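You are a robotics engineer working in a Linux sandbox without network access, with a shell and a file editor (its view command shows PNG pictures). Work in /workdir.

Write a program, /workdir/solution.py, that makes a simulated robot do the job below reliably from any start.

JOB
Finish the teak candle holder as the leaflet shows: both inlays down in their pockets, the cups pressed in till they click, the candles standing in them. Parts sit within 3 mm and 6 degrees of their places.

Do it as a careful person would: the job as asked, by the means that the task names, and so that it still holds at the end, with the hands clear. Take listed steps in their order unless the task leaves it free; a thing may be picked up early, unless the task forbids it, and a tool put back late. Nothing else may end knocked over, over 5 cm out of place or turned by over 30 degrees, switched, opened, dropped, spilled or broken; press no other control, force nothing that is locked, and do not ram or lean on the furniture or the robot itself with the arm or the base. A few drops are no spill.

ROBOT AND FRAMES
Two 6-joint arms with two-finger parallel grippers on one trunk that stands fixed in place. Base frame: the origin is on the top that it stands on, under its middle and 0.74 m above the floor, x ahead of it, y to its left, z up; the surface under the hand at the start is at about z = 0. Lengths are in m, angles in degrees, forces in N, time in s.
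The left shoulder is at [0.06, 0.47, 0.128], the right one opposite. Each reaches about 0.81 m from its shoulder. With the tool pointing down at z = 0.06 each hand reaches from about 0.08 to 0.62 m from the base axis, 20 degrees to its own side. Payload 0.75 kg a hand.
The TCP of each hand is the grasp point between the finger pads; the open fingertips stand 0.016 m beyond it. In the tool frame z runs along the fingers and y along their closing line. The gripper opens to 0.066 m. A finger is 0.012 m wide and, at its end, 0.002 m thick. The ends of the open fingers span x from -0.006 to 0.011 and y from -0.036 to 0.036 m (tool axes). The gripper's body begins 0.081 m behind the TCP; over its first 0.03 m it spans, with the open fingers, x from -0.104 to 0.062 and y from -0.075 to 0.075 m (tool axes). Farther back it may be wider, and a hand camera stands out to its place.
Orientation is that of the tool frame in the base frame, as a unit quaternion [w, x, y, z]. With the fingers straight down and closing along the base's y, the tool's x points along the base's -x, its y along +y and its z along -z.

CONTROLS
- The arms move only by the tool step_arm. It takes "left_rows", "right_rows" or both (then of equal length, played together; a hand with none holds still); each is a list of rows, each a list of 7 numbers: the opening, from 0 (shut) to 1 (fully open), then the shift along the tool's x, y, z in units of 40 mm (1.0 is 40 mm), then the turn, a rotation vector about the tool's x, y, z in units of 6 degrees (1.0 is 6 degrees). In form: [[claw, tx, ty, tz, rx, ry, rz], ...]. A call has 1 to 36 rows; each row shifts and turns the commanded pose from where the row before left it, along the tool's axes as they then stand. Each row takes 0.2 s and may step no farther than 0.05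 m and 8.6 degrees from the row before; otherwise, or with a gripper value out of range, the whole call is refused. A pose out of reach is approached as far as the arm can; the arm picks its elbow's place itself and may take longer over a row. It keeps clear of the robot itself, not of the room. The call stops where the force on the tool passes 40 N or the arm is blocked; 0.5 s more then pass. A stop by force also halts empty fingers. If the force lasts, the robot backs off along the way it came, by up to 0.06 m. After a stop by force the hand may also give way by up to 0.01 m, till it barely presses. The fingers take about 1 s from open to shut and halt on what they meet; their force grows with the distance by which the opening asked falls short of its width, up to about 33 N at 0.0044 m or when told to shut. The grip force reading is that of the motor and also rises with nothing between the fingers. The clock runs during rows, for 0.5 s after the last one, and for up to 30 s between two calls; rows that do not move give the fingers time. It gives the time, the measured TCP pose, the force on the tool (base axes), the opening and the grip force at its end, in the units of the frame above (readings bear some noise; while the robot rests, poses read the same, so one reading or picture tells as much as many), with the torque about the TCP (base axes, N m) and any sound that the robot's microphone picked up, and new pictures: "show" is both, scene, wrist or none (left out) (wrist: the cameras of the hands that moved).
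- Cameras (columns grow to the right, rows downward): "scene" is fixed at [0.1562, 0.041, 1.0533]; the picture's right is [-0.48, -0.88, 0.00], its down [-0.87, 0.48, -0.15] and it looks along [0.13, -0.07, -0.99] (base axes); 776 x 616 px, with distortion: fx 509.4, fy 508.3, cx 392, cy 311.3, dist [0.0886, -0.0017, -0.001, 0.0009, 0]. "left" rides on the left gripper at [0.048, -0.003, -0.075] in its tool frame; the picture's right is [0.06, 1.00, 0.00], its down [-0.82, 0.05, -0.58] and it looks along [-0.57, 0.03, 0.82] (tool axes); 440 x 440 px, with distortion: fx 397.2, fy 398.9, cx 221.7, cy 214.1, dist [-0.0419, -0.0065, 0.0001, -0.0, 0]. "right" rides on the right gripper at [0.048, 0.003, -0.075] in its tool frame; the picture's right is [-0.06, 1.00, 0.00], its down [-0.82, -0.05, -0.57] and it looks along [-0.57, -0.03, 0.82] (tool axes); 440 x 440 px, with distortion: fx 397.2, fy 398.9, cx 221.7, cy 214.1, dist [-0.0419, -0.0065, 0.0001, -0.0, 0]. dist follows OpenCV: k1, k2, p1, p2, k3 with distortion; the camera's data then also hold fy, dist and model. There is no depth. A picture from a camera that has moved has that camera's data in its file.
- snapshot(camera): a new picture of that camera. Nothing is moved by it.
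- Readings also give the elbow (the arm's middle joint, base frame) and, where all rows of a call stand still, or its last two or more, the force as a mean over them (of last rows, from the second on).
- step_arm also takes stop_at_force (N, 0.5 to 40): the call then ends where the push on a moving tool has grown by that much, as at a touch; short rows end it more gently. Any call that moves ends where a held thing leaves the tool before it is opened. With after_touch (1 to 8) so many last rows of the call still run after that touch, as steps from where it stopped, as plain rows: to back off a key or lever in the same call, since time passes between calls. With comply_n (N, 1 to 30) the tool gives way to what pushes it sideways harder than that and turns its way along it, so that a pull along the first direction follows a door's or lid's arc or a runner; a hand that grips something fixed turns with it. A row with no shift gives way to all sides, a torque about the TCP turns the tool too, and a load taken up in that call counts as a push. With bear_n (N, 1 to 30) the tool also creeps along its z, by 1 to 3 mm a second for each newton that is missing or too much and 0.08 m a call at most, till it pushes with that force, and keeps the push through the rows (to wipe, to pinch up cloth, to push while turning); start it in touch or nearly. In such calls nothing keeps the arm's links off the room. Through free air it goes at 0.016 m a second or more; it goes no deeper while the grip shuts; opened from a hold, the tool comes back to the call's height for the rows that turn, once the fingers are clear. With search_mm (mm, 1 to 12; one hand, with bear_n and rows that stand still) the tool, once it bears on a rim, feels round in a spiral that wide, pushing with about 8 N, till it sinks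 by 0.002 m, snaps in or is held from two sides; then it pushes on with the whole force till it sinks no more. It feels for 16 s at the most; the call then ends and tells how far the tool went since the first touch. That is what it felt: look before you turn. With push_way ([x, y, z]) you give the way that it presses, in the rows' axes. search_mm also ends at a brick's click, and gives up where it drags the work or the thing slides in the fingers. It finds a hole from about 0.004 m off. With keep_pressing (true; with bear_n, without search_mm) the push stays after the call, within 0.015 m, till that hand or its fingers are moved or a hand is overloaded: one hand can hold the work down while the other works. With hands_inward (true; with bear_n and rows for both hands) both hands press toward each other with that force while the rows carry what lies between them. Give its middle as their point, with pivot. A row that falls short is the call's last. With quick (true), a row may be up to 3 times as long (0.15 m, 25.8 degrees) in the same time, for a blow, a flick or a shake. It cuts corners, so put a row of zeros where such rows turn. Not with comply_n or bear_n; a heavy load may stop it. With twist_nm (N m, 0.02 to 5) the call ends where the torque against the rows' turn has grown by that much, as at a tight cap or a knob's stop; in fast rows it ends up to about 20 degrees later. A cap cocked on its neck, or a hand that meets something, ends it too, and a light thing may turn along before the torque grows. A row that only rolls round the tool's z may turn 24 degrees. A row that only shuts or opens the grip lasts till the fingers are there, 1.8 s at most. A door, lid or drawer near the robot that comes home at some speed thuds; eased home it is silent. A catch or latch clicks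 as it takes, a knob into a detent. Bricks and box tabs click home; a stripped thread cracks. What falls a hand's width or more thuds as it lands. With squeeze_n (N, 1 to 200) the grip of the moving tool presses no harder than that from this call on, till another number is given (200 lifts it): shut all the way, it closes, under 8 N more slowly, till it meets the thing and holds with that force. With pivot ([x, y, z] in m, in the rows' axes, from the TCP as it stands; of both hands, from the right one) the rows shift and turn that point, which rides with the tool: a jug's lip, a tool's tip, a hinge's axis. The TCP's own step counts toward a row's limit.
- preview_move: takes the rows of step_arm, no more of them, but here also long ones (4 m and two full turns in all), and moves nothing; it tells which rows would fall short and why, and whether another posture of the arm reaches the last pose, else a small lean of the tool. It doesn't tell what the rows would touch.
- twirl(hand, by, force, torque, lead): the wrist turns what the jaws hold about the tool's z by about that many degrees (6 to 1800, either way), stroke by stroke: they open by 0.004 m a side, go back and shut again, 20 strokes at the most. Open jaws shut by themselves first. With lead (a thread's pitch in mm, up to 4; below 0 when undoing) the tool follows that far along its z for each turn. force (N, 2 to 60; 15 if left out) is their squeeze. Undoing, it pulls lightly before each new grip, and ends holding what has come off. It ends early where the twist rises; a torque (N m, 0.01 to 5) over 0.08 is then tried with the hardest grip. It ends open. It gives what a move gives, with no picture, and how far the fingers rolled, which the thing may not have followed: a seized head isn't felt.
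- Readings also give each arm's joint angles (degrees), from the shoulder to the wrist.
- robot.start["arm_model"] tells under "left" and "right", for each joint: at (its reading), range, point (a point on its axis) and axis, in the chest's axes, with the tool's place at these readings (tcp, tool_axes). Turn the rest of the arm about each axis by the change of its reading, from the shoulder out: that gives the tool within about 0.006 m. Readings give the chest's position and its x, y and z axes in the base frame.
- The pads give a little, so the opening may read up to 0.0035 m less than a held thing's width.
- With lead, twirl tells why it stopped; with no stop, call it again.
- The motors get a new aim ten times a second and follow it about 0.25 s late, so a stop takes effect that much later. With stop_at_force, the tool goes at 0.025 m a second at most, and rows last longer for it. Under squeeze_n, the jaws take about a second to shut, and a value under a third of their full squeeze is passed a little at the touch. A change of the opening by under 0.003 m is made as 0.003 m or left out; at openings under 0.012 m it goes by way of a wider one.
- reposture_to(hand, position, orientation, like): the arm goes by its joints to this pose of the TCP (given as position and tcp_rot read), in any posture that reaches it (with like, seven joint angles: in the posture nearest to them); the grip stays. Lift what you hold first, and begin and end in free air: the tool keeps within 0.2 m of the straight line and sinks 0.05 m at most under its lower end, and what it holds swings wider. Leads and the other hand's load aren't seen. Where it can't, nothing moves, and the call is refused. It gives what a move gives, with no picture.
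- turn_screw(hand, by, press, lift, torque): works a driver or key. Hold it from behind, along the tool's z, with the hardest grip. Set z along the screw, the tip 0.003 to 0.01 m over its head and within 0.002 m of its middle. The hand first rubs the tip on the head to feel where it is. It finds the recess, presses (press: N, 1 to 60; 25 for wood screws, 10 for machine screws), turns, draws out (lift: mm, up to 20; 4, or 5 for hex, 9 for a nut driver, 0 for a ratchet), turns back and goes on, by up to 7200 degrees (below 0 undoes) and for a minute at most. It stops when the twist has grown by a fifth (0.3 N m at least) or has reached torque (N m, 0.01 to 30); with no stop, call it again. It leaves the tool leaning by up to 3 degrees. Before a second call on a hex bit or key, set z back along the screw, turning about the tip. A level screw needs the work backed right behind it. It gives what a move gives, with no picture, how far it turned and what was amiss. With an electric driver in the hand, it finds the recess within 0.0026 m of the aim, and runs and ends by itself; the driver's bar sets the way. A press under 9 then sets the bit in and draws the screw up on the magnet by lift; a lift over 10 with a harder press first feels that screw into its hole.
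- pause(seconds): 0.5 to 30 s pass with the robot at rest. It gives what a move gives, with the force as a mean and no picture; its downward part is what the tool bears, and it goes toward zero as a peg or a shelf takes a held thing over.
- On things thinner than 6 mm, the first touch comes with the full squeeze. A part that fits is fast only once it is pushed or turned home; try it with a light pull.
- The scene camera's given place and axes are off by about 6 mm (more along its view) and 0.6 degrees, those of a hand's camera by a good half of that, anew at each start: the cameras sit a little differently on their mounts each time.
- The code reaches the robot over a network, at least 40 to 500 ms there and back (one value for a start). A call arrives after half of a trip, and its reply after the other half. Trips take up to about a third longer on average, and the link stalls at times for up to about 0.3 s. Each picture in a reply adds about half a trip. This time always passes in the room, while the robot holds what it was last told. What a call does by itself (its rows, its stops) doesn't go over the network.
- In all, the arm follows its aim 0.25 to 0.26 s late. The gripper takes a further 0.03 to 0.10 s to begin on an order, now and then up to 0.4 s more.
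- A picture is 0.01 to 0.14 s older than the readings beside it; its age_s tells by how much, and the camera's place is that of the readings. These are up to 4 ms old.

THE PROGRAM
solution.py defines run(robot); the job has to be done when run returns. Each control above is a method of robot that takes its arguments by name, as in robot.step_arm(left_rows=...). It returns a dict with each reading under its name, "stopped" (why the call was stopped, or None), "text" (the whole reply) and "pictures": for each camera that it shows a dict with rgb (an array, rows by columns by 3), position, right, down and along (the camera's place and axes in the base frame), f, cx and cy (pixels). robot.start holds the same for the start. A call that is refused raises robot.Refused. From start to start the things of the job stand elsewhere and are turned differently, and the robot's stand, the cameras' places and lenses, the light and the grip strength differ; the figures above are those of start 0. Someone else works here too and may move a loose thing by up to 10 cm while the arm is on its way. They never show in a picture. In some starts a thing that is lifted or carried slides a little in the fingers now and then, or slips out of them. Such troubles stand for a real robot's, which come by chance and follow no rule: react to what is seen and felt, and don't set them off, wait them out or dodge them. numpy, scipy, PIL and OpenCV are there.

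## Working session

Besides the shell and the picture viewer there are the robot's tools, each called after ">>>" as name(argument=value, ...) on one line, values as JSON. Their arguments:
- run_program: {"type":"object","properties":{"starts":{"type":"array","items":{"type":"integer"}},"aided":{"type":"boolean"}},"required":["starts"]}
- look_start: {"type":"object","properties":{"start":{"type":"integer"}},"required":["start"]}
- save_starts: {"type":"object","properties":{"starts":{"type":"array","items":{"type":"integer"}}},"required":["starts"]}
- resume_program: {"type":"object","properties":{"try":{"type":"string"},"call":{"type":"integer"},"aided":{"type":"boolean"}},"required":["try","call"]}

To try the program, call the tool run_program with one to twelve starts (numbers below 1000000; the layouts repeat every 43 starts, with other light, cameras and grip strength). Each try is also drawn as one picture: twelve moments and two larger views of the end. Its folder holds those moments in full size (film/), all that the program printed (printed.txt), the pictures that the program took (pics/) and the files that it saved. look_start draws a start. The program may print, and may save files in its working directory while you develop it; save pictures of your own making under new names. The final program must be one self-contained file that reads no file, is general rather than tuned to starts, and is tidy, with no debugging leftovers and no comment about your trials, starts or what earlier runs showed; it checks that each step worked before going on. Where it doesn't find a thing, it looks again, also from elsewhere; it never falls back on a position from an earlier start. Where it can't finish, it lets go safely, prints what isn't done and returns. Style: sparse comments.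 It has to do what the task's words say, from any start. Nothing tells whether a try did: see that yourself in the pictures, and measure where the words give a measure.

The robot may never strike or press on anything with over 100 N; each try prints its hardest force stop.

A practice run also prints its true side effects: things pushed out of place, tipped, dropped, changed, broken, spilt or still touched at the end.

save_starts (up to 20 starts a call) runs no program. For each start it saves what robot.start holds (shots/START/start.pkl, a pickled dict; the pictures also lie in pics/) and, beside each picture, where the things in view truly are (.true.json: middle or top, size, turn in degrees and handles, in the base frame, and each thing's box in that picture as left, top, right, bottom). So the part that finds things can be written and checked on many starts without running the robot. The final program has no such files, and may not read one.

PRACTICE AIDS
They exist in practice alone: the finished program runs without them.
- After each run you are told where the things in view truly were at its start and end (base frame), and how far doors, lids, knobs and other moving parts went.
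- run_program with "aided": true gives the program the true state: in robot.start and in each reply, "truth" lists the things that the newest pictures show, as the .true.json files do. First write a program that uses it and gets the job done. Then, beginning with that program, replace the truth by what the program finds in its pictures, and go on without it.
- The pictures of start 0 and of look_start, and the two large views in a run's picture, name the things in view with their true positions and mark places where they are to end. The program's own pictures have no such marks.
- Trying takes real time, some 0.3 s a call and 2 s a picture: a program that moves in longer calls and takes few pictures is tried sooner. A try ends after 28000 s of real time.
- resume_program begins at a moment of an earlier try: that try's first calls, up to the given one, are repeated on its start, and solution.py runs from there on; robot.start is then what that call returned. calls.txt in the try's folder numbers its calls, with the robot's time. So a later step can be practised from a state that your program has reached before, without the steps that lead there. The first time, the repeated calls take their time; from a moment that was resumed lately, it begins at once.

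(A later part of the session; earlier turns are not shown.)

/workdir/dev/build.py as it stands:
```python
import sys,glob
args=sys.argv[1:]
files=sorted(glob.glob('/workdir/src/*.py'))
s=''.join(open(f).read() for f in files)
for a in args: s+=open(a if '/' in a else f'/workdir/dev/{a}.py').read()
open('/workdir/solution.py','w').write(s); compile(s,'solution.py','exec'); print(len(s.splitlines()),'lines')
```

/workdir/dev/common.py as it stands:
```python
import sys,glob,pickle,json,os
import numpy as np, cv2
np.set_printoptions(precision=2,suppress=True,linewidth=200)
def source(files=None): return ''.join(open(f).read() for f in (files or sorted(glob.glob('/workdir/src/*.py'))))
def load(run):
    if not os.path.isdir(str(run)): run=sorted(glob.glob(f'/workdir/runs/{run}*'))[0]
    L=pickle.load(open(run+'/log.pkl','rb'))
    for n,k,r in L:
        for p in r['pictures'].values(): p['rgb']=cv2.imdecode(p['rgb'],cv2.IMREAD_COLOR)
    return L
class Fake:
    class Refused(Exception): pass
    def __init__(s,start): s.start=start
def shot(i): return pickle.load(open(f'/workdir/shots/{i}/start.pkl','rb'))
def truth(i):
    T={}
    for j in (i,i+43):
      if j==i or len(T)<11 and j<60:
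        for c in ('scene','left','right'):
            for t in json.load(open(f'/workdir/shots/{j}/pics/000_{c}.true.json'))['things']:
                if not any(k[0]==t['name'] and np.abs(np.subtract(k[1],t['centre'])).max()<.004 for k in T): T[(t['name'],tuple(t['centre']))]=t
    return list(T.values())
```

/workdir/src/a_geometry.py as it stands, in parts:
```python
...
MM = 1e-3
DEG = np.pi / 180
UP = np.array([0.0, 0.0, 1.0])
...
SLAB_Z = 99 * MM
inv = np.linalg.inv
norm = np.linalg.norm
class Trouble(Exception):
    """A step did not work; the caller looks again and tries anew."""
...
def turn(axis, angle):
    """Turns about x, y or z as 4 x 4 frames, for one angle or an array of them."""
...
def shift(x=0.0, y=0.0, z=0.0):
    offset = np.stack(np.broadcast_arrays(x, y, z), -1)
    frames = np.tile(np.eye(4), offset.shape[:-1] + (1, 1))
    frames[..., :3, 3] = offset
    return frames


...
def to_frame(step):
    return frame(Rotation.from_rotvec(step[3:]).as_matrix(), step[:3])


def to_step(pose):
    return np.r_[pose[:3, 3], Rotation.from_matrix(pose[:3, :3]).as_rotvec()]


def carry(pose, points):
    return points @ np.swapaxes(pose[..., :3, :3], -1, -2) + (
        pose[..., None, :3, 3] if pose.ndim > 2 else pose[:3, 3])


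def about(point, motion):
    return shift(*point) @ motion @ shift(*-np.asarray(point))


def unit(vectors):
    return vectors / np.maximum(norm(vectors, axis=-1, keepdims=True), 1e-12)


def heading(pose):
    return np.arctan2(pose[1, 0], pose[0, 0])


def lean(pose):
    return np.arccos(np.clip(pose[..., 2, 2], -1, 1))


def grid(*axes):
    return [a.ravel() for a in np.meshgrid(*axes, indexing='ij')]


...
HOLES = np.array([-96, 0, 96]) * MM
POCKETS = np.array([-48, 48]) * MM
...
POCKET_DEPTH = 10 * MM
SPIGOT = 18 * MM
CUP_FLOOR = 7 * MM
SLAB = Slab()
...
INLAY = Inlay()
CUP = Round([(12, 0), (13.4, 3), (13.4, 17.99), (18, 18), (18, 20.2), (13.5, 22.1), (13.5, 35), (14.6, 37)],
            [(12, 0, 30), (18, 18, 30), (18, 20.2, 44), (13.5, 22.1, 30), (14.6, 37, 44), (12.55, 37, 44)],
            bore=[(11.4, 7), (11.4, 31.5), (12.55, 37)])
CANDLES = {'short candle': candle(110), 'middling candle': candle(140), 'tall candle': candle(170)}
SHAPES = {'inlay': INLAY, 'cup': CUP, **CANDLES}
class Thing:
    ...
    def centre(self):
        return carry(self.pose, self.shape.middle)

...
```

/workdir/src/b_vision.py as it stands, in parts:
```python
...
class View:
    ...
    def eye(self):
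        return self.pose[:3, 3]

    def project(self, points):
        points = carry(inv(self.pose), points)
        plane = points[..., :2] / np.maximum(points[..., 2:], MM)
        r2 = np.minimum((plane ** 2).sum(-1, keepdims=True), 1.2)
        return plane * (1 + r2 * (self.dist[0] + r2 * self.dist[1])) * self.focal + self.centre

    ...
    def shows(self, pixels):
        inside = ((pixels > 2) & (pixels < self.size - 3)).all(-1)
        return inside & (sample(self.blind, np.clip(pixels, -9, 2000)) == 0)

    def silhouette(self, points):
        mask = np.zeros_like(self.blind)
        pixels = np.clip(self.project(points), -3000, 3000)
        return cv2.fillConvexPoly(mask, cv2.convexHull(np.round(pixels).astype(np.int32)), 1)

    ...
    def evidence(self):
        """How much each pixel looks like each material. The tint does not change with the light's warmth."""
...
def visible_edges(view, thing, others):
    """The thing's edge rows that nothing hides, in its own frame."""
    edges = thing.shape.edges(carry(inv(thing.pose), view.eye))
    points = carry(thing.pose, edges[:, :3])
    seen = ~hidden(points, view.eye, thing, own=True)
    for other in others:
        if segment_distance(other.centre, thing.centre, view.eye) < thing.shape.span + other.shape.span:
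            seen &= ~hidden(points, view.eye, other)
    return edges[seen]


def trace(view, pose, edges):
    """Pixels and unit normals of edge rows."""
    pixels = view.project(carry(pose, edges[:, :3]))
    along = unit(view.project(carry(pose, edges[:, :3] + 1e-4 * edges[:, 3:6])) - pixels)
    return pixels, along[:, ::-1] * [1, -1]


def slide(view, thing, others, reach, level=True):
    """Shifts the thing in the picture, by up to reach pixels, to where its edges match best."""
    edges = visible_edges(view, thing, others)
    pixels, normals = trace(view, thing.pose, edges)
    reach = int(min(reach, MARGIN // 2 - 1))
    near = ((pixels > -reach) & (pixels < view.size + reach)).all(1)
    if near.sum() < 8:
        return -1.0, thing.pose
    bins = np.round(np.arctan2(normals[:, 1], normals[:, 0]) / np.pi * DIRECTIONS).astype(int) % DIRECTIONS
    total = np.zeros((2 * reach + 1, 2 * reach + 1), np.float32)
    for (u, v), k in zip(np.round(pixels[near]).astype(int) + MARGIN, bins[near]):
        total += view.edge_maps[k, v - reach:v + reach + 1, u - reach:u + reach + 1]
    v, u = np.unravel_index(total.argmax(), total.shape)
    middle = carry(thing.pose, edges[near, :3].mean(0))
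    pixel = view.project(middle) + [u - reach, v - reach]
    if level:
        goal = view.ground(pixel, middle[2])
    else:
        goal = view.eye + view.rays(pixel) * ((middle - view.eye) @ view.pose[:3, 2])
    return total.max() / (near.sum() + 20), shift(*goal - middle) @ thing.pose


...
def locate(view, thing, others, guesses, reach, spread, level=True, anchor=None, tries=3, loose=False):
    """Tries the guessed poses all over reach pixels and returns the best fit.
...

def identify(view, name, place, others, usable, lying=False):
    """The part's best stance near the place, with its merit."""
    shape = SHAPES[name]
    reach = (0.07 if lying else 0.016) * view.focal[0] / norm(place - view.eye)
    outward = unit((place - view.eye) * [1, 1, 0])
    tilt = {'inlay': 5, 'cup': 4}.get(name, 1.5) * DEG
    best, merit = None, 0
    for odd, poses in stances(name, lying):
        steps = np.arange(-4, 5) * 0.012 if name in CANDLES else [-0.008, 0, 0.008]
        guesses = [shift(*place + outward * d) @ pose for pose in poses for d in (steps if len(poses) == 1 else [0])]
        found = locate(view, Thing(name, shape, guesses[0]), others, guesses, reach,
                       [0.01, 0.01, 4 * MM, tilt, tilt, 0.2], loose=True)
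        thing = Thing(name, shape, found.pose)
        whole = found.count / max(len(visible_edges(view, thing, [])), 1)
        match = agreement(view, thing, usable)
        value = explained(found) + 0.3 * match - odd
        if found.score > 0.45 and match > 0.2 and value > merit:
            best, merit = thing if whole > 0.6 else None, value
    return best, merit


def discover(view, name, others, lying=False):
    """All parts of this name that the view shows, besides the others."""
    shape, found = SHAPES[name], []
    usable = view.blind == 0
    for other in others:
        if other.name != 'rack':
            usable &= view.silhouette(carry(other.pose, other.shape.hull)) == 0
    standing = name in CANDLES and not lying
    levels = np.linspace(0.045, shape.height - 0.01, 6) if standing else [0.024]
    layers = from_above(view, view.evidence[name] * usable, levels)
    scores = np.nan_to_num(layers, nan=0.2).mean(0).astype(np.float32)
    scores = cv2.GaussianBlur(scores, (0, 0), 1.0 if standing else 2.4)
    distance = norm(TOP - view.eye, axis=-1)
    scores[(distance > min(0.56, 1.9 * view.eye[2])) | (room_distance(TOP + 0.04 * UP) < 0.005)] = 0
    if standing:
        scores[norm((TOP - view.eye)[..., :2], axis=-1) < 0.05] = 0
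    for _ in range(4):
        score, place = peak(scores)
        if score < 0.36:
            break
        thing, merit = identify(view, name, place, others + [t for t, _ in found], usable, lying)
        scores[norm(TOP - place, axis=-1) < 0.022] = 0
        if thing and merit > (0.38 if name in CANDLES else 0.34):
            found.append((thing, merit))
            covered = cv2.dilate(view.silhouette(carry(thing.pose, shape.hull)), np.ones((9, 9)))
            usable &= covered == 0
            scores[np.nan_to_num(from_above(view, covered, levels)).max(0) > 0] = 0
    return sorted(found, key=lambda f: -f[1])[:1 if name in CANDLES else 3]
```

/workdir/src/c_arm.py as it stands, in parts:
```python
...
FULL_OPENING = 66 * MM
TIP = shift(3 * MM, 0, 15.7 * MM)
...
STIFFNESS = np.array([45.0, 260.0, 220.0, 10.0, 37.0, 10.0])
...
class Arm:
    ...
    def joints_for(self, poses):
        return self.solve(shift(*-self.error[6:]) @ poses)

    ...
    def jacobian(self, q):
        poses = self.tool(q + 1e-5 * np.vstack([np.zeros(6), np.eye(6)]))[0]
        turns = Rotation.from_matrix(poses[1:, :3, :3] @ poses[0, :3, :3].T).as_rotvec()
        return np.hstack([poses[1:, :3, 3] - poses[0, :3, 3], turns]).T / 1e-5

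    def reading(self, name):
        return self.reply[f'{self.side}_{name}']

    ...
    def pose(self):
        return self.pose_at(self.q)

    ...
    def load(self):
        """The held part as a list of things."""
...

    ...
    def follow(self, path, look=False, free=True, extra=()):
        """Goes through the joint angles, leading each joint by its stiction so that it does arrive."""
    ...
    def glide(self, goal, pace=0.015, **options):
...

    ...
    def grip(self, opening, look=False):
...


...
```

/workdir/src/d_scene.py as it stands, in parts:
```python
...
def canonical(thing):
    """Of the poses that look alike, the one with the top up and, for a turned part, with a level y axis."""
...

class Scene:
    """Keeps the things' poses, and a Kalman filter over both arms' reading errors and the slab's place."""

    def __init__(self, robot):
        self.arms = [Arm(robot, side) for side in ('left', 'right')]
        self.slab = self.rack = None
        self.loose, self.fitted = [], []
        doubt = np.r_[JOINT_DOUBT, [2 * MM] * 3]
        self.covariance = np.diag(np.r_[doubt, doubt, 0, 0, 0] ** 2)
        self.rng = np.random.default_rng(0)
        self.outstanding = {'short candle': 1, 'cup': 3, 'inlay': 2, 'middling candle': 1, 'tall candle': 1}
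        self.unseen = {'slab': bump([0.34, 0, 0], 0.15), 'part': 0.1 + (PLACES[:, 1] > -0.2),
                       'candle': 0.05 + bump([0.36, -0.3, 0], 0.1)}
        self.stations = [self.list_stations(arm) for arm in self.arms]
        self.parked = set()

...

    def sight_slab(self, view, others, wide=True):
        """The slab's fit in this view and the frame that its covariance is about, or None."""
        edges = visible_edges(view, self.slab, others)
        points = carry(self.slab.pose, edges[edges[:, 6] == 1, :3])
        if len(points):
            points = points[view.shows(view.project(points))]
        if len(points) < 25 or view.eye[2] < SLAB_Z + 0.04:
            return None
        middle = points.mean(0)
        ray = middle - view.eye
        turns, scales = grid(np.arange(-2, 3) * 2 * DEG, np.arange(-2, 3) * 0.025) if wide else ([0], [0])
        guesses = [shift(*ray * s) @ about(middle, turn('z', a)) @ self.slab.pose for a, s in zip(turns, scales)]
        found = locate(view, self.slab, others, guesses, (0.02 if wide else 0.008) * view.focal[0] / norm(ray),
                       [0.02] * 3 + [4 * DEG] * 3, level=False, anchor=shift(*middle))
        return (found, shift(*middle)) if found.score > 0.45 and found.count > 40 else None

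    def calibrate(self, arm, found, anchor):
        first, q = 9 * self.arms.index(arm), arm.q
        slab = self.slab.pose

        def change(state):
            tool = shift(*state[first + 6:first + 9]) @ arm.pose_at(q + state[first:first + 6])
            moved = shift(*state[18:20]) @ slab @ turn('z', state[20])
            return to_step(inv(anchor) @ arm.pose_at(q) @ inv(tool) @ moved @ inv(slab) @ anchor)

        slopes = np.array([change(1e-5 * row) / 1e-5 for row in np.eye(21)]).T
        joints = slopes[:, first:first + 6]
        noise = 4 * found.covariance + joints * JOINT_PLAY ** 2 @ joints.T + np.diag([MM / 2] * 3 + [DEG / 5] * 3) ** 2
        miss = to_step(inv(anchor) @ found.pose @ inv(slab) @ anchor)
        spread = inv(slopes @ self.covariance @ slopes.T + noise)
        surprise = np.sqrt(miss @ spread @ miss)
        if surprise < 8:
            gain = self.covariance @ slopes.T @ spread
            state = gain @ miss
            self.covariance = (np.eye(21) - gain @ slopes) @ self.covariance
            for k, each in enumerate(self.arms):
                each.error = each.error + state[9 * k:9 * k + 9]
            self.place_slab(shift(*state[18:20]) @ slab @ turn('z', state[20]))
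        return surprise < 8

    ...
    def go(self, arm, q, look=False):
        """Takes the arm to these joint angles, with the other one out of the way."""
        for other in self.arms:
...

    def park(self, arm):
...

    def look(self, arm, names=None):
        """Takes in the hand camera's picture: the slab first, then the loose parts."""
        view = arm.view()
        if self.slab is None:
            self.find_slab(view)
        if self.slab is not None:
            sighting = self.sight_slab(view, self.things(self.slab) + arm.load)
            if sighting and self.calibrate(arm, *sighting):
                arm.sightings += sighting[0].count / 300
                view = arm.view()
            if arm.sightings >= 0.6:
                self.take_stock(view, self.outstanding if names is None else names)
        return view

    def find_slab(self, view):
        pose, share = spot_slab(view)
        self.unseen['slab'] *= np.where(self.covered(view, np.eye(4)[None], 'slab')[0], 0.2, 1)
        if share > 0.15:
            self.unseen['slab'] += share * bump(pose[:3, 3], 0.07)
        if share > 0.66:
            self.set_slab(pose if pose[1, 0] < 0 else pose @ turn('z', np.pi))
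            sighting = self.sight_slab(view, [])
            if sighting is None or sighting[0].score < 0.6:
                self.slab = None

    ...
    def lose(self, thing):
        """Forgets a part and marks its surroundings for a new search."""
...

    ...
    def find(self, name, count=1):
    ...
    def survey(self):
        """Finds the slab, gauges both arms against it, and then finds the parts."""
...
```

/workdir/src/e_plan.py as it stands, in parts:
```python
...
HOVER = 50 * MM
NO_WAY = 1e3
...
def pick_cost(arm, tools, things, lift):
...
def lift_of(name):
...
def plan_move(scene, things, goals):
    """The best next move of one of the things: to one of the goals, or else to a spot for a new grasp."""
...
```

```bash
cd /workdir
python3 - <<'E'
p='/workdir/src/d_scene.py'; s=open(p).read()
a=s.index("    def sight_slab("); b=s.index("    def calibrate(")
s=s[:a]+'''    def sight_slab(self, view, load=(), doubt=1.0):
        """The fit of the slab with all that sits in it, and the frame that its covariance is about; or None."""
        seated = [t for t in self.things() if t.seat is not None]
        others = self.things(self.slab, *seated) + list(load)
        holder = Thing('slab', Assembly(view, self.slab, seated), self.slab.pose)
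        edges = visible_edges(view, holder, others)
        points = carry(holder.pose, edges[edges[:, 6] > 0.2, :3])
        if len(points):
            points = points[view.shows(view.project(points))]
        if len(points) < 20 or view.eye[2] < SLAB_Z + 0.03:
            return None
        middle = points.mean(0)
        ray = middle - view.eye
        steps = np.arange(-2, 3) if doubt > 0.5 else np.arange(-1, 2)
        turns, scales = grid(steps * 2 * DEG * doubt, steps * 0.02)
        guesses = [shift(*ray * s) @ about(middle, turn('z', a)) @ holder.pose for a, s in zip(turns, scales)]
        found = locate(view, holder, others, guesses, 0.035 * doubt * view.focal[0] / norm(ray),
                       doubt * np.array([0.02] * 3 + [4 * DEG] * 3), False, shift(*middle))
        return (found, shift(*middle)) if found.score > 0.45 and found.count > 35 else None

'''+s[b:]
s=s.replace('''class Scene:''','''def nearest_copy(shape, pose, reference):
    """Of the poses that look alike, the one that is turned least from the reference."""
    if shape is INLAY:
        copies = [pose] + [pose @ about(INLAY.middle, turn(axis, np.pi)) for axis in 'xyz']
        return max(copies, key=lambda copy: np.trace(copy[:3, :3].T @ reference[:3, :3]))
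    between = pose[:3, :3].T @ reference[:3, :3]
    return pose @ turn('z', np.arctan2(between[1, 0] - between[0, 1], between[0, 0] + between[1, 1]))


class Assembly:
    """The slab and the parts in it, with the edges that one view can show."""
    middle, span, distance = SLAB.middle, SLAB.span, SLAB.distance

    def __init__(self, view, slab, seated):
        rows = [visible_edges(view, slab, seated)]
        for thing in seated:
            edges = visible_edges(view, thing, [slab] + [t for t in seated if t is not thing])
            weight = 0.05 if thing.name in CANDLES else 0.4
            rows.append(np.c_[carry(thing.seat, edges[:, :3]), edges[:, 3:] @ thing.seat[:3, :3].T,
                              np.full(len(edges), weight)])
        self.lines = np.vstack(rows)

    def edges(self, eye):
        return self.lines


class Scene:''')
s=s.replace("self.sight_slab(view, self.things(self.slab) + arm.load)","self.sight_slab(view, arm.load, 1 if arm.sightings < 1 else 0.4)")
s=s.replace("self.sight_slab(view, [])","self.sight_slab(view)")
open(p,'w').write(s)
p='/workdir/src/b_vision.py'; s=open(p).read()
s=s.replace('''def identify(view, name, place, others, usable, lying=False):
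    """The part's best stance near the place, with its merit."""
    shape = SHAPES[name]
''','''def free_pixels(view, things):
    usable = view.blind == 0
    for thing in things:
        if thing.name != 'rack' and carry(inv(view.pose), thing.centre)[2] > 0.03:
            usable &= view.silhouette(carry(thing.pose, thing.shape.hull)) == 0
    return usable


def identify(view, name, place, others, lying=False):
    """The part's best stance near the place, with its merit."""
    shape, usable = SHAPES[name], free_pixels(view, others)
''')
s=s.replace('''    usable = view.blind == 0
    for other in others:
        if other.name != 'rack':
            usable &= view.silhouette(carry(other.pose, other.shape.hull)) == 0
    standing''','''    standing''')
s=s.replace("view.evidence[name] * usable, levels","view.evidence[name] * free_pixels(view, others), levels").replace("for t, _ in found], usable, lying)","for t, _ in found], lying)").replace("            usable &= covered == 0\n","")
s=s.replace('''    points = carry(thing.pose, edges[:, :3])
    seen = ~hidden''','''    points = carry(thing.pose, edges[:, :3])
    seen = ~hidden''')
s=s.replace('''    edges = visible_edges(view, thing, others)
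    pixels, normals = trace''','''    edges = visible_edges(view, thing, others)
    pixels, normals = trace''')
open(p,'w').write(s)
E
cat > src/f_task.py <<'E'


# ---------------------------------------------------------------- the job

GRIP_WIDTHS = {'inlay': (43, 50), 'cup': (22, 31)}


def angle_between(a, b):
    return norm(to_step(inv(a) @ b)[3:])


class Job:
    def __init__(self, robot):
        self.scene = Scene(robot)

    # ---- picking up

    def track(self, arm, thing, reach):
        """Refits a resting part in the hand's picture."""
        view = arm.view()
        upright = lean(thing.pose) < 6 * DEG
        if upright:
            thing.pose = nearest_copy(thing.shape, thing.pose, thing.pose)
        ray = thing.centre - view.eye
        guesses = [shift(*unit(ray) * depth) @ thing.pose for depth in np.linspace(-0.6, 0.6, 5) * reach]
        tilt = (1.5 if upright else 3) * DEG
        found = locate(view, thing, self.scene.things(thing), guesses, reach * view.focal[0] / norm(ray),
                       [reach, reach, reach / 3, tilt, tilt, 4 * DEG], level=False)
        if found.score < 0.45 or found.count < 25:
            return False
        thing.pose = nearest_copy(thing.shape, found.pose, thing.pose)
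        return True

    def inspect(self, arm, thing):
        """Looks afresh how the part rests."""
        view = self.scene.look(arm, names=())
        if thing.name in CANDLES:
            return self.track(arm, thing, 0.014)
        found, merit = identify(view, thing.name, thing.centre, self.scene.things(thing))
        if found is None or merit < 0.3:
            return False
        thing.pose, thing.rank = nearest_copy(thing.shape, found.pose, thing.pose), merit - 0.1
        return True

    def approach(self, name, goals):
        """Plans the next move and brings the hand over its part."""
        scene = self.scene
        things = [t for t in scene.loose if t.name == name]
        for _ in range(4):
            move = plan_move(scene, things, goals)
            arm, thing, before = move.arm, move.thing, move.thing.pose
            scene.go(arm, arm.joints_for(thing.pose @ move.grasp @ shift(z=-HOVER)), look=True)
            if not self.inspect(arm, thing):
                scene.lose(thing)
                raise Trouble(f'the {name} is not where it was')
            cost = pick_cost(arm, (thing.pose @ move.grasp)[None], scene.things(thing), lift_of(name))[0]
            if angle_between(before, thing.pose) < 12 * DEG and cost < NO_WAY:
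                return move
            thing.pose, things = canonical(thing), [thing]
        raise Trouble(f'no steady view of the {name}')

    def pick(self, move):
        arm, thing, scene = move.arm, move.thing, self.scene
        arm.glide(thing.pose @ move.grasp @ shift(z=-20 * MM), look=True)
        for attempt in range(5):
            if not self.track(arm, thing, 6 * MM):
                arm.glide(arm.pose @ shift(z=-HOVER))
                raise Trouble(f'lost sight of the {thing.name}')
            goal = thing.pose @ move.grasp
            miss = to_step(inv(goal) @ arm.pose)
            if attempt == 4 or (np.abs(miss[:3]) < np.array([1.3, 1.5, 1.2]) * MM).all():
                break
            arm.glide(goal, pace=0.008, look=True)
        arm.grip(0)
        arm.grip(0)
        least, most = np.array(GRIP_WIDTHS.get(thing.name, (16, 24))) * MM
        if not least < arm.opening < most:
            self.let_go(arm)
            raise Trouble(f'the grasp of the {thing.name} failed')
        scene.loose.remove(thing)
        arm.held, arm.in_hand, thing.seat = thing, inv(arm.pose) @ thing.pose, None
        arm.in_hand[1, 3] -= carry(arm.in_hand, (move.grasp @ TIP)[:3, 3])[1]
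        arm.glide(shift(z=lift_of(thing.name)) @ arm.pose, pace=0.01, look=True)
        self.check_hold(arm, arm.view())

    def check_hold(self, arm, view):
        """Refits the held part, which may have slid or swung between the fingers."""
        part, others = arm.load[0], self.scene.things()
        pinch = arm.pose @ TIP
        spread = np.array([3 * MM, 1 * MM, 2 * MM, 2 * DEG, 4 * DEG, 2 * DEG])
        reach = 0.004 * view.focal[0] / norm(part.centre - view.eye)
        found = locate(view, part, others, [part.pose], reach, spread, False, pinch)
        if found.score < 0.55:
            swings, drops = grid(np.arange(-30, 31, 5) * DEG, np.array([-4, 0, 4, 8]) * MM)
            guesses = shift(z=-drops) @ pinch @ turn('y', swings) @ inv(pinch) @ part.pose
            wider = locate(view, part, others, guesses, 2 * reach, spread, False, pinch, tries=6, loose=True)
            found = max(found, wider, key=explained)
        if found.score < 0.35:
            raise Trouble(f'the {part.name} does not show in the hand')
        arm.in_hand = inv(arm.pose) @ nearest_copy(part.shape, found.pose, part.pose)
        return found

    def let_go(self, arm):
        arm.grip(FULL_OPENING)
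        arm.grip(FULL_OPENING)
        arm.held = None
        arm.glide(arm.pose @ shift(z=-HOVER), look=True)

    # ---- putting down

    def carry_to(self, move, height):
        arm = move.arm
        goal = shift(z=height) @ move.goal @ move.release
        part = nearest_copy(move.thing.shape, move.goal, goal @ arm.in_hand)
        self.scene.go(arm, arm.joints_for(shift(z=height) @ part @ inv(arm.in_hand)), look=True)
        return part

    def set_down(self, move):
        arm, thing = move.arm, move.thing
        goal = self.carry_to(move, 25 * MM)
        self.check_hold(arm, arm.view())
        arm.glide(shift(z=5 * MM) @ goal @ inv(arm.in_hand), pace=0.008)
        arm.glide(shift(z=-2.5 * MM) @ goal @ inv(arm.in_hand), pace=0.003, free=False)
        self.let_go(arm)
        thing.pose = goal
        self.scene.loose.append(thing)

    def measure(self, arm, seat):
        """The held part's pose and its seat's, both as one picture shows them."""
        view = arm.view()
        self.check_hold(arm, view)
        sighting = self.scene.sight_slab(view, arm.load, 0.25)
        if sighting is None:
            raise Trouble('the slab does not show')
        part = arm.pose @ arm.in_hand
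        return part, nearest_copy(arm.held.shape, sighting[0].pose @ seat, part)

    def peck(self, arm, aim, depth):
        """Lifts and comes down on the aim, always the same way so that the joints' friction repeats."""
        aside = np.cross(UP, unit((aim[:3, 3] - arm.shoulder) * [1, 1, 0])) * MM
        offsets = [5 * MM * UP, 9 * MM * UP + 2.5 * aside, 9 * MM * UP + 2.5 * aside, 8 * MM * UP + aside]
        offsets += [z * UP for z in np.arange(6 * MM, -depth - 1e-6, -2 * MM)]
        path = arm.joints_for(np.array([shift(*offset) @ aim for offset in offsets + offsets[-1:]]))
        arm.follow(path, look=True, free=depth < 0)

    def insert(self, move, seat, travel):
        """Brings the held part's foot into the mouth of its seat, which is travel deep."""
        arm = move.arm
        self.carry_to(move, travel + 22 * MM)
        self.scene.look(arm, names=())
        part, home = self.measure(arm, seat)
        arm.glide(shift(z=travel + 8 * MM) @ home @ inv(arm.in_hand), pace=0.008, look=True)
        part, home = self.measure(arm, seat)
        aim = shift(z=travel) @ home @ inv(arm.in_hand)
        self.peck(arm, aim, -2 * MM)
        part, home = self.measure(arm, seat)
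        aim = shift(z=travel) @ home @ inv(arm.in_hand)
        for attempt in range(10):
            self.peck(arm, aim, 6 * MM)
            part, home = self.measure(arm, seat)
            miss = to_step(inv(home) @ part)
            if miss[2] < travel - 3 * MM:
                break
            aim = home @ to_frame(-0.8 * miss * [1, 1, 0, 1, 1, 1] + [0, 0, travel, 0, 0, 0]) @ shift(z=-travel) @ inv(home) @ aim
        else:
            raise Trouble(f'the {move.thing.name} does not go in')
        for attempt in range(4):
            arm.glide(shift(z=-miss[2] - 4 * MM) @ arm.pose, pace=0.003, look=True, free=False)
            part, home = self.measure(arm, seat)
            before, miss = miss, to_step(inv(home) @ part)
            if miss[2] < 1 * MM or before[2] - miss[2] < 0.5 * MM:
                break
        return miss

    def press(self, arm, seat):
        for force in (10, 18, 25, 31):
            extra = arm.jacobian(arm.q)[:3].T @ (-force * UP) / STIFFNESS
            arm.follow([arm.q], look=True, free=False, extra=[extra * s for s in (0.5, 0.8, 1, 1)])
            self.measure(arm, seat)
            if 'click' in arm.reply['text']:
                break
        arm.follow([arm.q], free=False)

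    def deliver(self, name, seats, travel):
        """Puts one part of this name into one of the seats."""
        scene = self.scene
        for _ in range(4):
            scene.find(name)
            move = self.approach(name, scene.slab.pose @ np.array(seats))
            self.pick(move)
            if move.final is None:
                self.set_down(move)
                continue
            seat = seats.pop(move.final)
            self.insert(move, seat, travel)
            if name == 'cup':
                self.press(move.arm, seat)
            self.let_go(move.arm)
            move.thing.seat, move.thing.pose = seat, scene.slab.pose @ seat
            scene.fitted.append(move.thing)
            scene.outstanding[name] -= 1
            return

    def run(self):
        scene = self.scene
        scene.survey()
        pockets = [shift(x, 0, -POCKET_DEPTH) for x in POCKETS]
        holes = [shift(x, 0, -SPIGOT) for x in HOLES]
        for _ in range(2):
            self.deliver('inlay', pockets, POCKET_DEPTH)
        for _ in range(3):
            self.deliver('cup', holes, SPIGOT)
        sockets = {name: shift(x, 0, CUP_FLOOR - SPIGOT) for name, x in zip(CANDLES, HOLES)}
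        for name in sorted(sockets, key=lambda n: -norm((scene.slab.pose @ sockets[n])[:3, 3] - scene.arms[1].shoulder)):
            self.deliver(name, [sockets[name]], CUP.height - CUP_FLOOR)
        for arm in scene.arms:
            scene.park(arm)


def run(robot):
    Job(robot).run()
E
cat > dev/spy.py <<'E'


# ======== dev spy
np.set_printoptions(precision=1, suppress=True, linewidth=200)
NOTE = []
_LOG = open('spy.txt', 'w')
_U = np.array([1e3, 1e3, 1e3, 57.3, 57.3, 57.3])
def say(*a):
    r = globals().get('REC')
    print('%3d' % (len(r.log) - 1 if r else 0), *a, file=_LOG, flush=True)
def _wrap(owner, name, after=None, before=None):
    f = owner[name] if isinstance(owner, dict) else getattr(owner, name)
    def g(*a, **k):
        if before: before(*a, **k)
        try: r = f(*a, **k)
        except Trouble as e:
            if not getattr(e, 'told', 0): say('TROUBLE', name, e); e.told = 1
            raise
        if after: after(r, *a, **k)
        return r
    owner.__setitem__(name, g) if isinstance(owner, dict) else setattr(owner, name, g)
def _keep(tag, arm, things):
    NOTE.append((len(REC.log) - 1, tag, arm.side, arm.pose, arm.mount, arm.opening, [(t.name, t.pose.copy()) for t in things]))
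def _tilt(g): return -np.degrees(np.arctan2(inv(g)[0, 2], -inv(g)[2, 2]))
_wrap(globals(), 'plan_move', lambda m, *a: say('plan', m.thing.name, m.thing.centre * 1e3, 'lean %.0f' % (lean(m.thing.pose) / DEG), m.arm.side, 'tilt %.0f' % _tilt(m.grasp), 'final', m.final, 'cost %.1f' % m.cost))
_wrap(Scene, 'survey', lambda r, s: say('survey', s.slab.pose[:2, 3] * 1e3, '%.1f' % (heading(s.slab.pose) / DEG), [(t.name[:3], (t.centre[:2] * 1e3).round().tolist(), round(lean(t.pose) / DEG)) for t in s.loose]))
_wrap(Scene, 'look', lambda r, s, arm, *a, **k: _keep('look', arm, s.things()))
_wrap(Job, 'track', lambda r, j, arm, t, *a: (_keep('track %s' % r, arm, [t]), r or say('track failed')))
_wrap(Job, 'inspect', lambda r, j, arm, t: _keep('inspect %s' % r, arm, [t]))
_wrap(Job, 'pick', lambda r, j, m: say('picked', 'open %.1f' % (m.arm.opening * 1e3), 'F', m.arm.reading('finger_force'), 'off', to_step(inv(m.grasp @ TIP) @ inv(m.arm.in_hand) @ TIP) * _U))
def _hold(r, j, arm, view): _hold.last = r; _keep('hold %.2f' % r.score, arm, arm.load)
_wrap(Job, 'check_hold', _hold)
def _slab(r, *a, **k): _slab.last = r
_wrap(Scene, 'sight_slab', _slab)
def _meas(r, j, arm, seat, *a, **k):
    f = _slab.last[0]; NOTE[-1][-1].append(('slab', f.pose)); NOTE[-1][-1].extend((t.name, f.pose @ t.seat) for t in j.scene.fitted)
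    say('  miss', to_step(inv(r[1]) @ r[0]) * _U, 'hold %.2f slab %.2f/%d' % (_hold.last.score, f.score, f.count), 'Fz', arm.reading('ft_force')[2], 'tip', to_step(inv(TIP) @ arm.in_hand)[[0, 2, 4]] * _U[[0, 2, 4]] % [1e9, 1e9, 360] if 0 else (inv(TIP) @ arm.in_hand)[:3, 3] * 1e3, '%.1f' % _tilt(inv(arm.in_hand)))
_wrap(Job, 'measure', _meas)
def _sent(r, arm, *a, **k):
    extra = [l for l in arm.reply['text'].splitlines() if not l.startswith(('t:', 'left_', 'right_', 'chest', 'left joints', 'right joints'))]
    if extra: say('TEXT', extra)
_wrap(Arm, 'send', _sent)
for _n in ('approach', 'set_down', 'insert', 'press', 'deliver'): _wrap(Job, _n)
E
python3 dev/build.py spy shim
```

```text
1578 lines
```

>>> run_program(starts=[0,14,30], aided=true)

```text
start 0: the program crashed; ended at 84 s after 26 calls; force stops 0; side effects: none; picture: runs/009_start0/film.png
truly, at the start (base frame, m): teak slab middle [0.333, -0.075, 0.054], turned -88.0 degrees; butterfly inlay middle [0.391, 0.223, 0.021], turned -140.0 degrees; butterfly inlay middle [0.234, 0.199, 0.021], turned 41.0 degrees; short candle middle [0.362, -0.344, 0.064], turned -88.0 degrees; middling candle middle [0.364, -0.409, 0.079], turned -88.0 degrees; tall candle middle [0.36, -0.279, 0.094], turned -88.0 degrees; brass candle cup middle [0.442, -0.003, 0.028], turned -58.0 degrees; brass candle cup middle [0.194, 0.03, 0.028], turned -95.0 degrees; brass candle cup middle [0.355, 0.296, 0.028], turned 46.0 degrees; candle work board middle [0.353, -0.074, 0.017], turned -88.0 degrees; candle holder leaflet middle [0.661, -0.09, 0.133], turned -92.0 degrees
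truly, at the end (base frame, m): teak slab middle [0.333, -0.075, 0.054], turned -88.0 degrees; butterfly inlay middle [0.332, -0.027, 0.099], turned 92.0 degrees; butterfly inlay middle [0.234, 0.199, 0.021], turned 41.0 degrees; short candle middle [0.362, -0.344, 0.064], turned -88.0 degrees; middling candle middle [0.364, -0.409, 0.079], turned -88.0 degrees; tall candle middle [0.36, -0.279, 0.094], turned -88.0 degrees; brass candle cup middle [0.442, -0.003, 0.028], turned -58.0 degrees; brass candle cup middle [0.194, 0.03, 0.028], turned -95.0 degrees; brass candle cup middle [0.355, 0.296, 0.028], turned 46.0 degrees; candle work board middle [0.353, -0.074, 0.017], turned -88.0 degrees; candle holder leaflet middle [0.661, -0.09, 0.133], turned -92.0 degrees
raceback (most recent call last):
  File "solution.py", line 1572, in run
    _run(rec)
    ~~~~^^^^^
  File "solution.py", line 1508, in run
    Job(robot).run()
    ~~~~~~~~~~~~~~^^
  File "solution.py", line 1497, in run
    self.deliver('inlay', pockets, POCKET_DEPTH)
    ~~~~~~~~~~~~^^^^^^^^^^^^^^^^^^^^^^^^^^^^^^^^
  File "solution.py", line 1523, in g
    try: r = f(*a, **k)
             ~^^^^^^^^^
  File "solution.py", line 1476, in deliver
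    move = self.approach(name, scene.slab.pose @ np.array(seats))
  File "solution.py", line 1523, in g
    try: r = f(*a, **k)
             ~^^^^^^^^^
  File "solution.py", line 1342, in approach
    raise Trouble(f'the {name} is not where it was')
<run_path>.Trouble: the inlay is not where it was
Traceback (most recent call last):
  File "solution.py", line 1572, in run
    _run(rec)
    ~~~~^^^^^
  File "solution.py", line 1508, in run
    Job(robot).run()
    ~~~~~~~~~~~~~~^^
  File "solution.py", line 1497, in run
    self.deliver('inlay', pockets, POCKET_DEPTH)
    ~~~~~~~~~~~~^^^^^^^^^^^^^^^^^^^^^^^^^^^^^^^^
  File "solution.py", line 1523, in g
    try: r = f(*a, **k)
             ~^^^^^^^^^
  File "solution.py", line 1476, in deliver
    move = self.approach(name, scene.slab.pose @ np.array(seats))
  File "solution.py", line 1523, in g
    try: r = f(*a, **k)
             ~^^^^^^^^^
  File "solution.py", line 1342, in approach
    raise Trouble(f'the {name} is not where it was')
<run_path>.Trouble: the inlay is not where it was

wall 120 cpu 23 pics 20
Traceback (most recent call last):
  File "solution.py", line 1572, in run
    _run(rec)
    ~~~~^^^^^
  File "solution.py", line 1508, in run
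    Job(robot).run()
    ~~~~~~~~~~~~~~^^
  File "solution.py", line 1497, in run
    self.deliver('inlay', pockets, POCKET_DEPTH)
    ~~~~~~~~~~~~^^^^^^^^^^^^^^^^^^^^^^^^^^^^^^^^
  File "solution.py", line 1523, in g
    try: r = f(*a, **k)
             ~^^^^^^^^^
  File "solution.py", line 1476, in deliver
    move = self.approach(name, scene.slab.pose @ np.array(seats))
  File "solution.py", line 1523, in g
    try: r = f(*a, **k)
             ~^^^^^^^^^
  File "solution.py", line 1342, in approach
    raise Trouble(f'the {name} is not where it was')
<run_path>.Trouble: the inlay is not where it was

start 14: the program crashed; ended at 36 s after 9 calls; force stops 0; side effects: none; picture: runs/009_start14/film.png
truly, at the start (base frame, m): teak slab middle [0.35, 0.062, 0.054], turned -165.0 degrees; butterfly inlay middle [0.388, 0.427, 0.02], turned 20.0 degrees; butterfly inlay middle [0.215, 0.275, 0.021], turned -115.0 degrees; short candle middle [0.367, -0.259, 0.064], turned -90.0 degrees; middling candle middle [0.368, -0.324, 0.079], turned -90.0 degrees; tall candle middle [0.367, -0.194, 0.094], turned -90.0 degrees; brass candle cup middle [0.344, 0.252, 0.028], turned 135.0 degrees; brass candle cup middle [0.447, 0.197, 0.028], turned 176.0 degrees; brass candle cup middle [0.413, 0.351, 0.028], turned -70.0 degrees; candle work board middle [0.367, 0.011, 0.017], turned -90.0 degrees; candle holder leaflet middle [0.652, 0.056, 0.133], turned -91.0 degrees
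truly, at the end (base frame, m): teak slab middle [0.35, 0.062, 0.054], turned -165.0 degrees; butterfly inlay middle [0.388, 0.427, 0.02], turned 20.0 degrees; butterfly inlay middle [0.215, 0.275, 0.021], turned -115.0 degrees; short candle middle [0.367, -0.259, 0.064], turned -90.0 degrees; middling candle middle [0.368, -0.324, 0.079], turned -90.0 degrees; tall candle middle [0.367, -0.194, 0.094], turned -90.0 degrees; brass candle cup middle [0.344, 0.252, 0.028], turned 135.0 degrees; brass candle cup middle [0.447, 0.197, 0.028], turned 176.0 degrees; brass candle cup middle [0.413, 0.351, 0.028], turned -70.0 degrees
erp(times, clock, joint) for joint in fine.T], 1), look)
    ~~~~~~~~~~~^^^^^^^^^^^^^^^^^^^^^^^^^^^^^^^^^^^^^^^^^^^^^^^^^^^^^^^^^^^^^^^^^^^^^^^^^
  File "solution.py", line 793, in follow
    self.send(self.tool(np.array(commands))[0], look)
    ~~~~~~~~~^^^^^^^^^^^^^^^^^^^^^^^^^^^^^^^^^^^^^^^^
  File "solution.py", line 1523, in g
    try: r = f(*a, **k)
             ~^^^^^^^^^
  File "solution.py", line 770, in send
    raise Trouble(f'the {self.side} arm was stopped: {reason}')
<run_path>.Trouble: the right arm was stopped: stopped in row 6 (right hand): the arm was blocked (upper arm on something outside); the commanded pose is now the measured one

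wall 46 cpu 10 pics 8
Traceback (most recent call last):
  File "solution.py", line 1572, in run
    _run(rec)
    ~~~~^^^^^
  File "solution.py", line 1508, in run
    Job(robot).run()
    ~~~~~~~~~~~~~~^^
  File "solution.py", line 1493, in run
    scene.survey()
    ~~~~~~~~~~~~^^
  File "solution.py", line 1523, in g
    try: r = f(*a, **k)
             ~^^^^^^^^^
  File "solution.py", line 1175, in survey
    self.search(kind_of(name), lambda: sum(t.name == name for t in self.loose) >= count, views=6)
    ~~~~~~~~~~~^^^^^^^^^^^^^^^^^^^^^^^^^^^^^^^^^^^^^^^^^^^^^^^^^^^^^^^^^^^^^^^^^^^^^^^^^^^^^^^^^^
  File "solution.py", line 1153, in search
    self.go(arm, q, look=True)
    ~~~~~~~^^^^^^^^^^^^^^^^^^^
  File "solution.py", line 1034, in go
    arm.travel(find_route(arm, q, self.things(), self.rng), look)
    ~~~~~~~~~~^^^^^^^^^^^^^^^^^^^^^^^^^^^^^^^^^^^^^^^^^^^^^^^^^^^
  File "solution.py", line 819, in travel
    self.follow(np.stack([np.interp(times, clock, joint) for joint in fine.T], 1), look)
    ~~~~~~~~~~~^^^^^^^^^^^^^^^^^^^^^^^^^^^^^^^^^^^^^^^^^^^^^^^^^^^^^^^^^^^^^^^^^^^^^^^^^
  File "solution.py", line 793, in follow
    self.send(self.tool(np.array(commands))[0], look)
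    ~~~~~~~~~^^^^^^^^^^^^^^^^^^^^^^^^^^^^^^^^^^^^^^^^
  File "solution.py", line 1523, in g
    try: r = f(*a, **k)
             ~^^^^^^^^^
  File "solution.py", line 770, in send
    raise Trouble(f'the {self.side} arm was stopped: {reason}')
<run_path>.Trouble: the right arm was stopped: stopped in row 6 (right hand): the arm was blocked (upper arm on something outside); the commanded pose is now the measured one

start 30: the program crashed; ended at 40 s after 10 calls; force stops 0; side effects: none; picture: runs/009_start30/film.png
truly, at the start (base frame, m): teak slab middle [0.312, -0.01, 0.054], turned 74.0 degrees; butterfly inlay middle [0.491, 0.292, 0.021], turned -56.0 degrees; butterfly inlay middle [0.246, 0.366, 0.021], turned 29.0 degrees; short candle middle [0.376, -0.266, 0.064], turned -90.0 degrees; middling candle middle [0.376, -0.331, 0.079], turned -90.0 degrees; tall candle middle [0.377, -0.201, 0.094], turned -90.0 degrees; brass candle cup middle [0.267, 0.243, 0.028], turned 95.0 degrees; brass candle cup middle [0.464, 0.081, 0.028], turned -170.0 degrees; brass candle cup middle [0.464, 0.022, 0.028], turned 102.0 degrees; candle work board middle [0.378, 0.004, 0.017], turned -90.0 degrees; candle holder leaflet middle [0.662, 0.035, 0.133], turned -90.0 degrees
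truly, at the end (base frame, m): teak slab middle [0.312, -0.01, 0.054], turned 74.0 degrees; butterfly inlay middle [0.491, 0.292, 0.021], turned -56.0 degrees; butterfly inlay middle [0.246, 0.366, 0.021], turned 29.0 degrees; short candle middle [0.376, -0.266, 0.064], turned -90.0 degrees; middling candle middle [0.376, -0.331, 0.079], turned -90.0 degrees; tall candle middle [0.377, -0.201, 0.094], turned -90.0 degrees; brass candle cup middle [0.267, 0.243, 0.028], turned 95.0 degrees; brass candle cup middle [0.464, 0.081, 0.028], turned -170.0 degrees; brass candle cup middle [0.464, 0.022, 0.028], turned 102.0 degrees
erp(times, clock, joint) for joint in fine.T], 1), look)
    ~~~~~~~~~~~^^^^^^^^^^^^^^^^^^^^^^^^^^^^^^^^^^^^^^^^^^^^^^^^^^^^^^^^^^^^^^^^^^^^^^^^^
  File "solution.py", line 793, in follow
    self.send(self.tool(np.array(commands))[0], look)
    ~~~~~~~~~^^^^^^^^^^^^^^^^^^^^^^^^^^^^^^^^^^^^^^^^
  File "solution.py", line 1523, in g
    try: r = f(*a, **k)
             ~^^^^^^^^^
  File "solution.py", line 770, in send
    raise Trouble(f'the {self.side} arm was stopped: {reason}')
<run_path>.Trouble: the right arm was stopped: stopped in row 6 (right hand): the arm was blocked (upper arm on something outside); the commanded pose is now the measured one

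wall 55 cpu 13 pics 8
Traceback (most recent call last):
  File "solution.py", line 1572, in run
    _run(rec)
    ~~~~^^^^^
  File "solution.py", line 1508, in run
    Job(robot).run()
    ~~~~~~~~~~~~~~^^
  File "solution.py", line 1493, in run
    scene.survey()
    ~~~~~~~~~~~~^^
  File "solution.py", line 1523, in g
    try: r = f(*a, **k)
             ~^^^^^^^^^
  File "solution.py", line 1175, in survey
    self.search(kind_of(name), lambda: sum(t.name == name for t in self.loose) >= count, views=6)
    ~~~~~~~~~~~^^^^^^^^^^^^^^^^^^^^^^^^^^^^^^^^^^^^^^^^^^^^^^^^^^^^^^^^^^^^^^^^^^^^^^^^^^^^^^^^^^
  File "solution.py", line 1153, in search
    self.go(arm, q, look=True)
    ~~~~~~~^^^^^^^^^^^^^^^^^^^
  File "solution.py", line 1034, in go
    arm.travel(find_route(arm, q, self.things(), self.rng), look)
    ~~~~~~~~~~^^^^^^^^^^^^^^^^^^^^^^^^^^^^^^^^^^^^^^^^^^^^^^^^^^^
  File "solution.py", line 819, in travel
    self.follow(np.stack([np.interp(times, clock, joint) for joint in fine.T], 1), look)
    ~~~~~~~~~~~^^^^^^^^^^^^^^^^^^^^^^^^^^^^^^^^^^^^^^^^^^^^^^^^^^^^^^^^^^^^^^^^^^^^^^^^^
  File "solution.py", line 793, in follow
    self.send(self.tool(np.array(commands))[0], look)
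    ~~~~~~~~~^^^^^^^^^^^^^^^^^^^^^^^^^^^^^^^^^^^^^^^^
  File "solution.py", line 1523, in g
    try: r = f(*a, **k)
             ~^^^^^^^^^
  File "solution.py", line 770, in send
    raise Trouble(f'the {self.side} arm was stopped: {reason}')
<run_path>.Trouble: the right arm was stopped: stopped in row 6 (right hand): the arm was blocked (upper arm on something outside); the commanded pose is now the measured one
```

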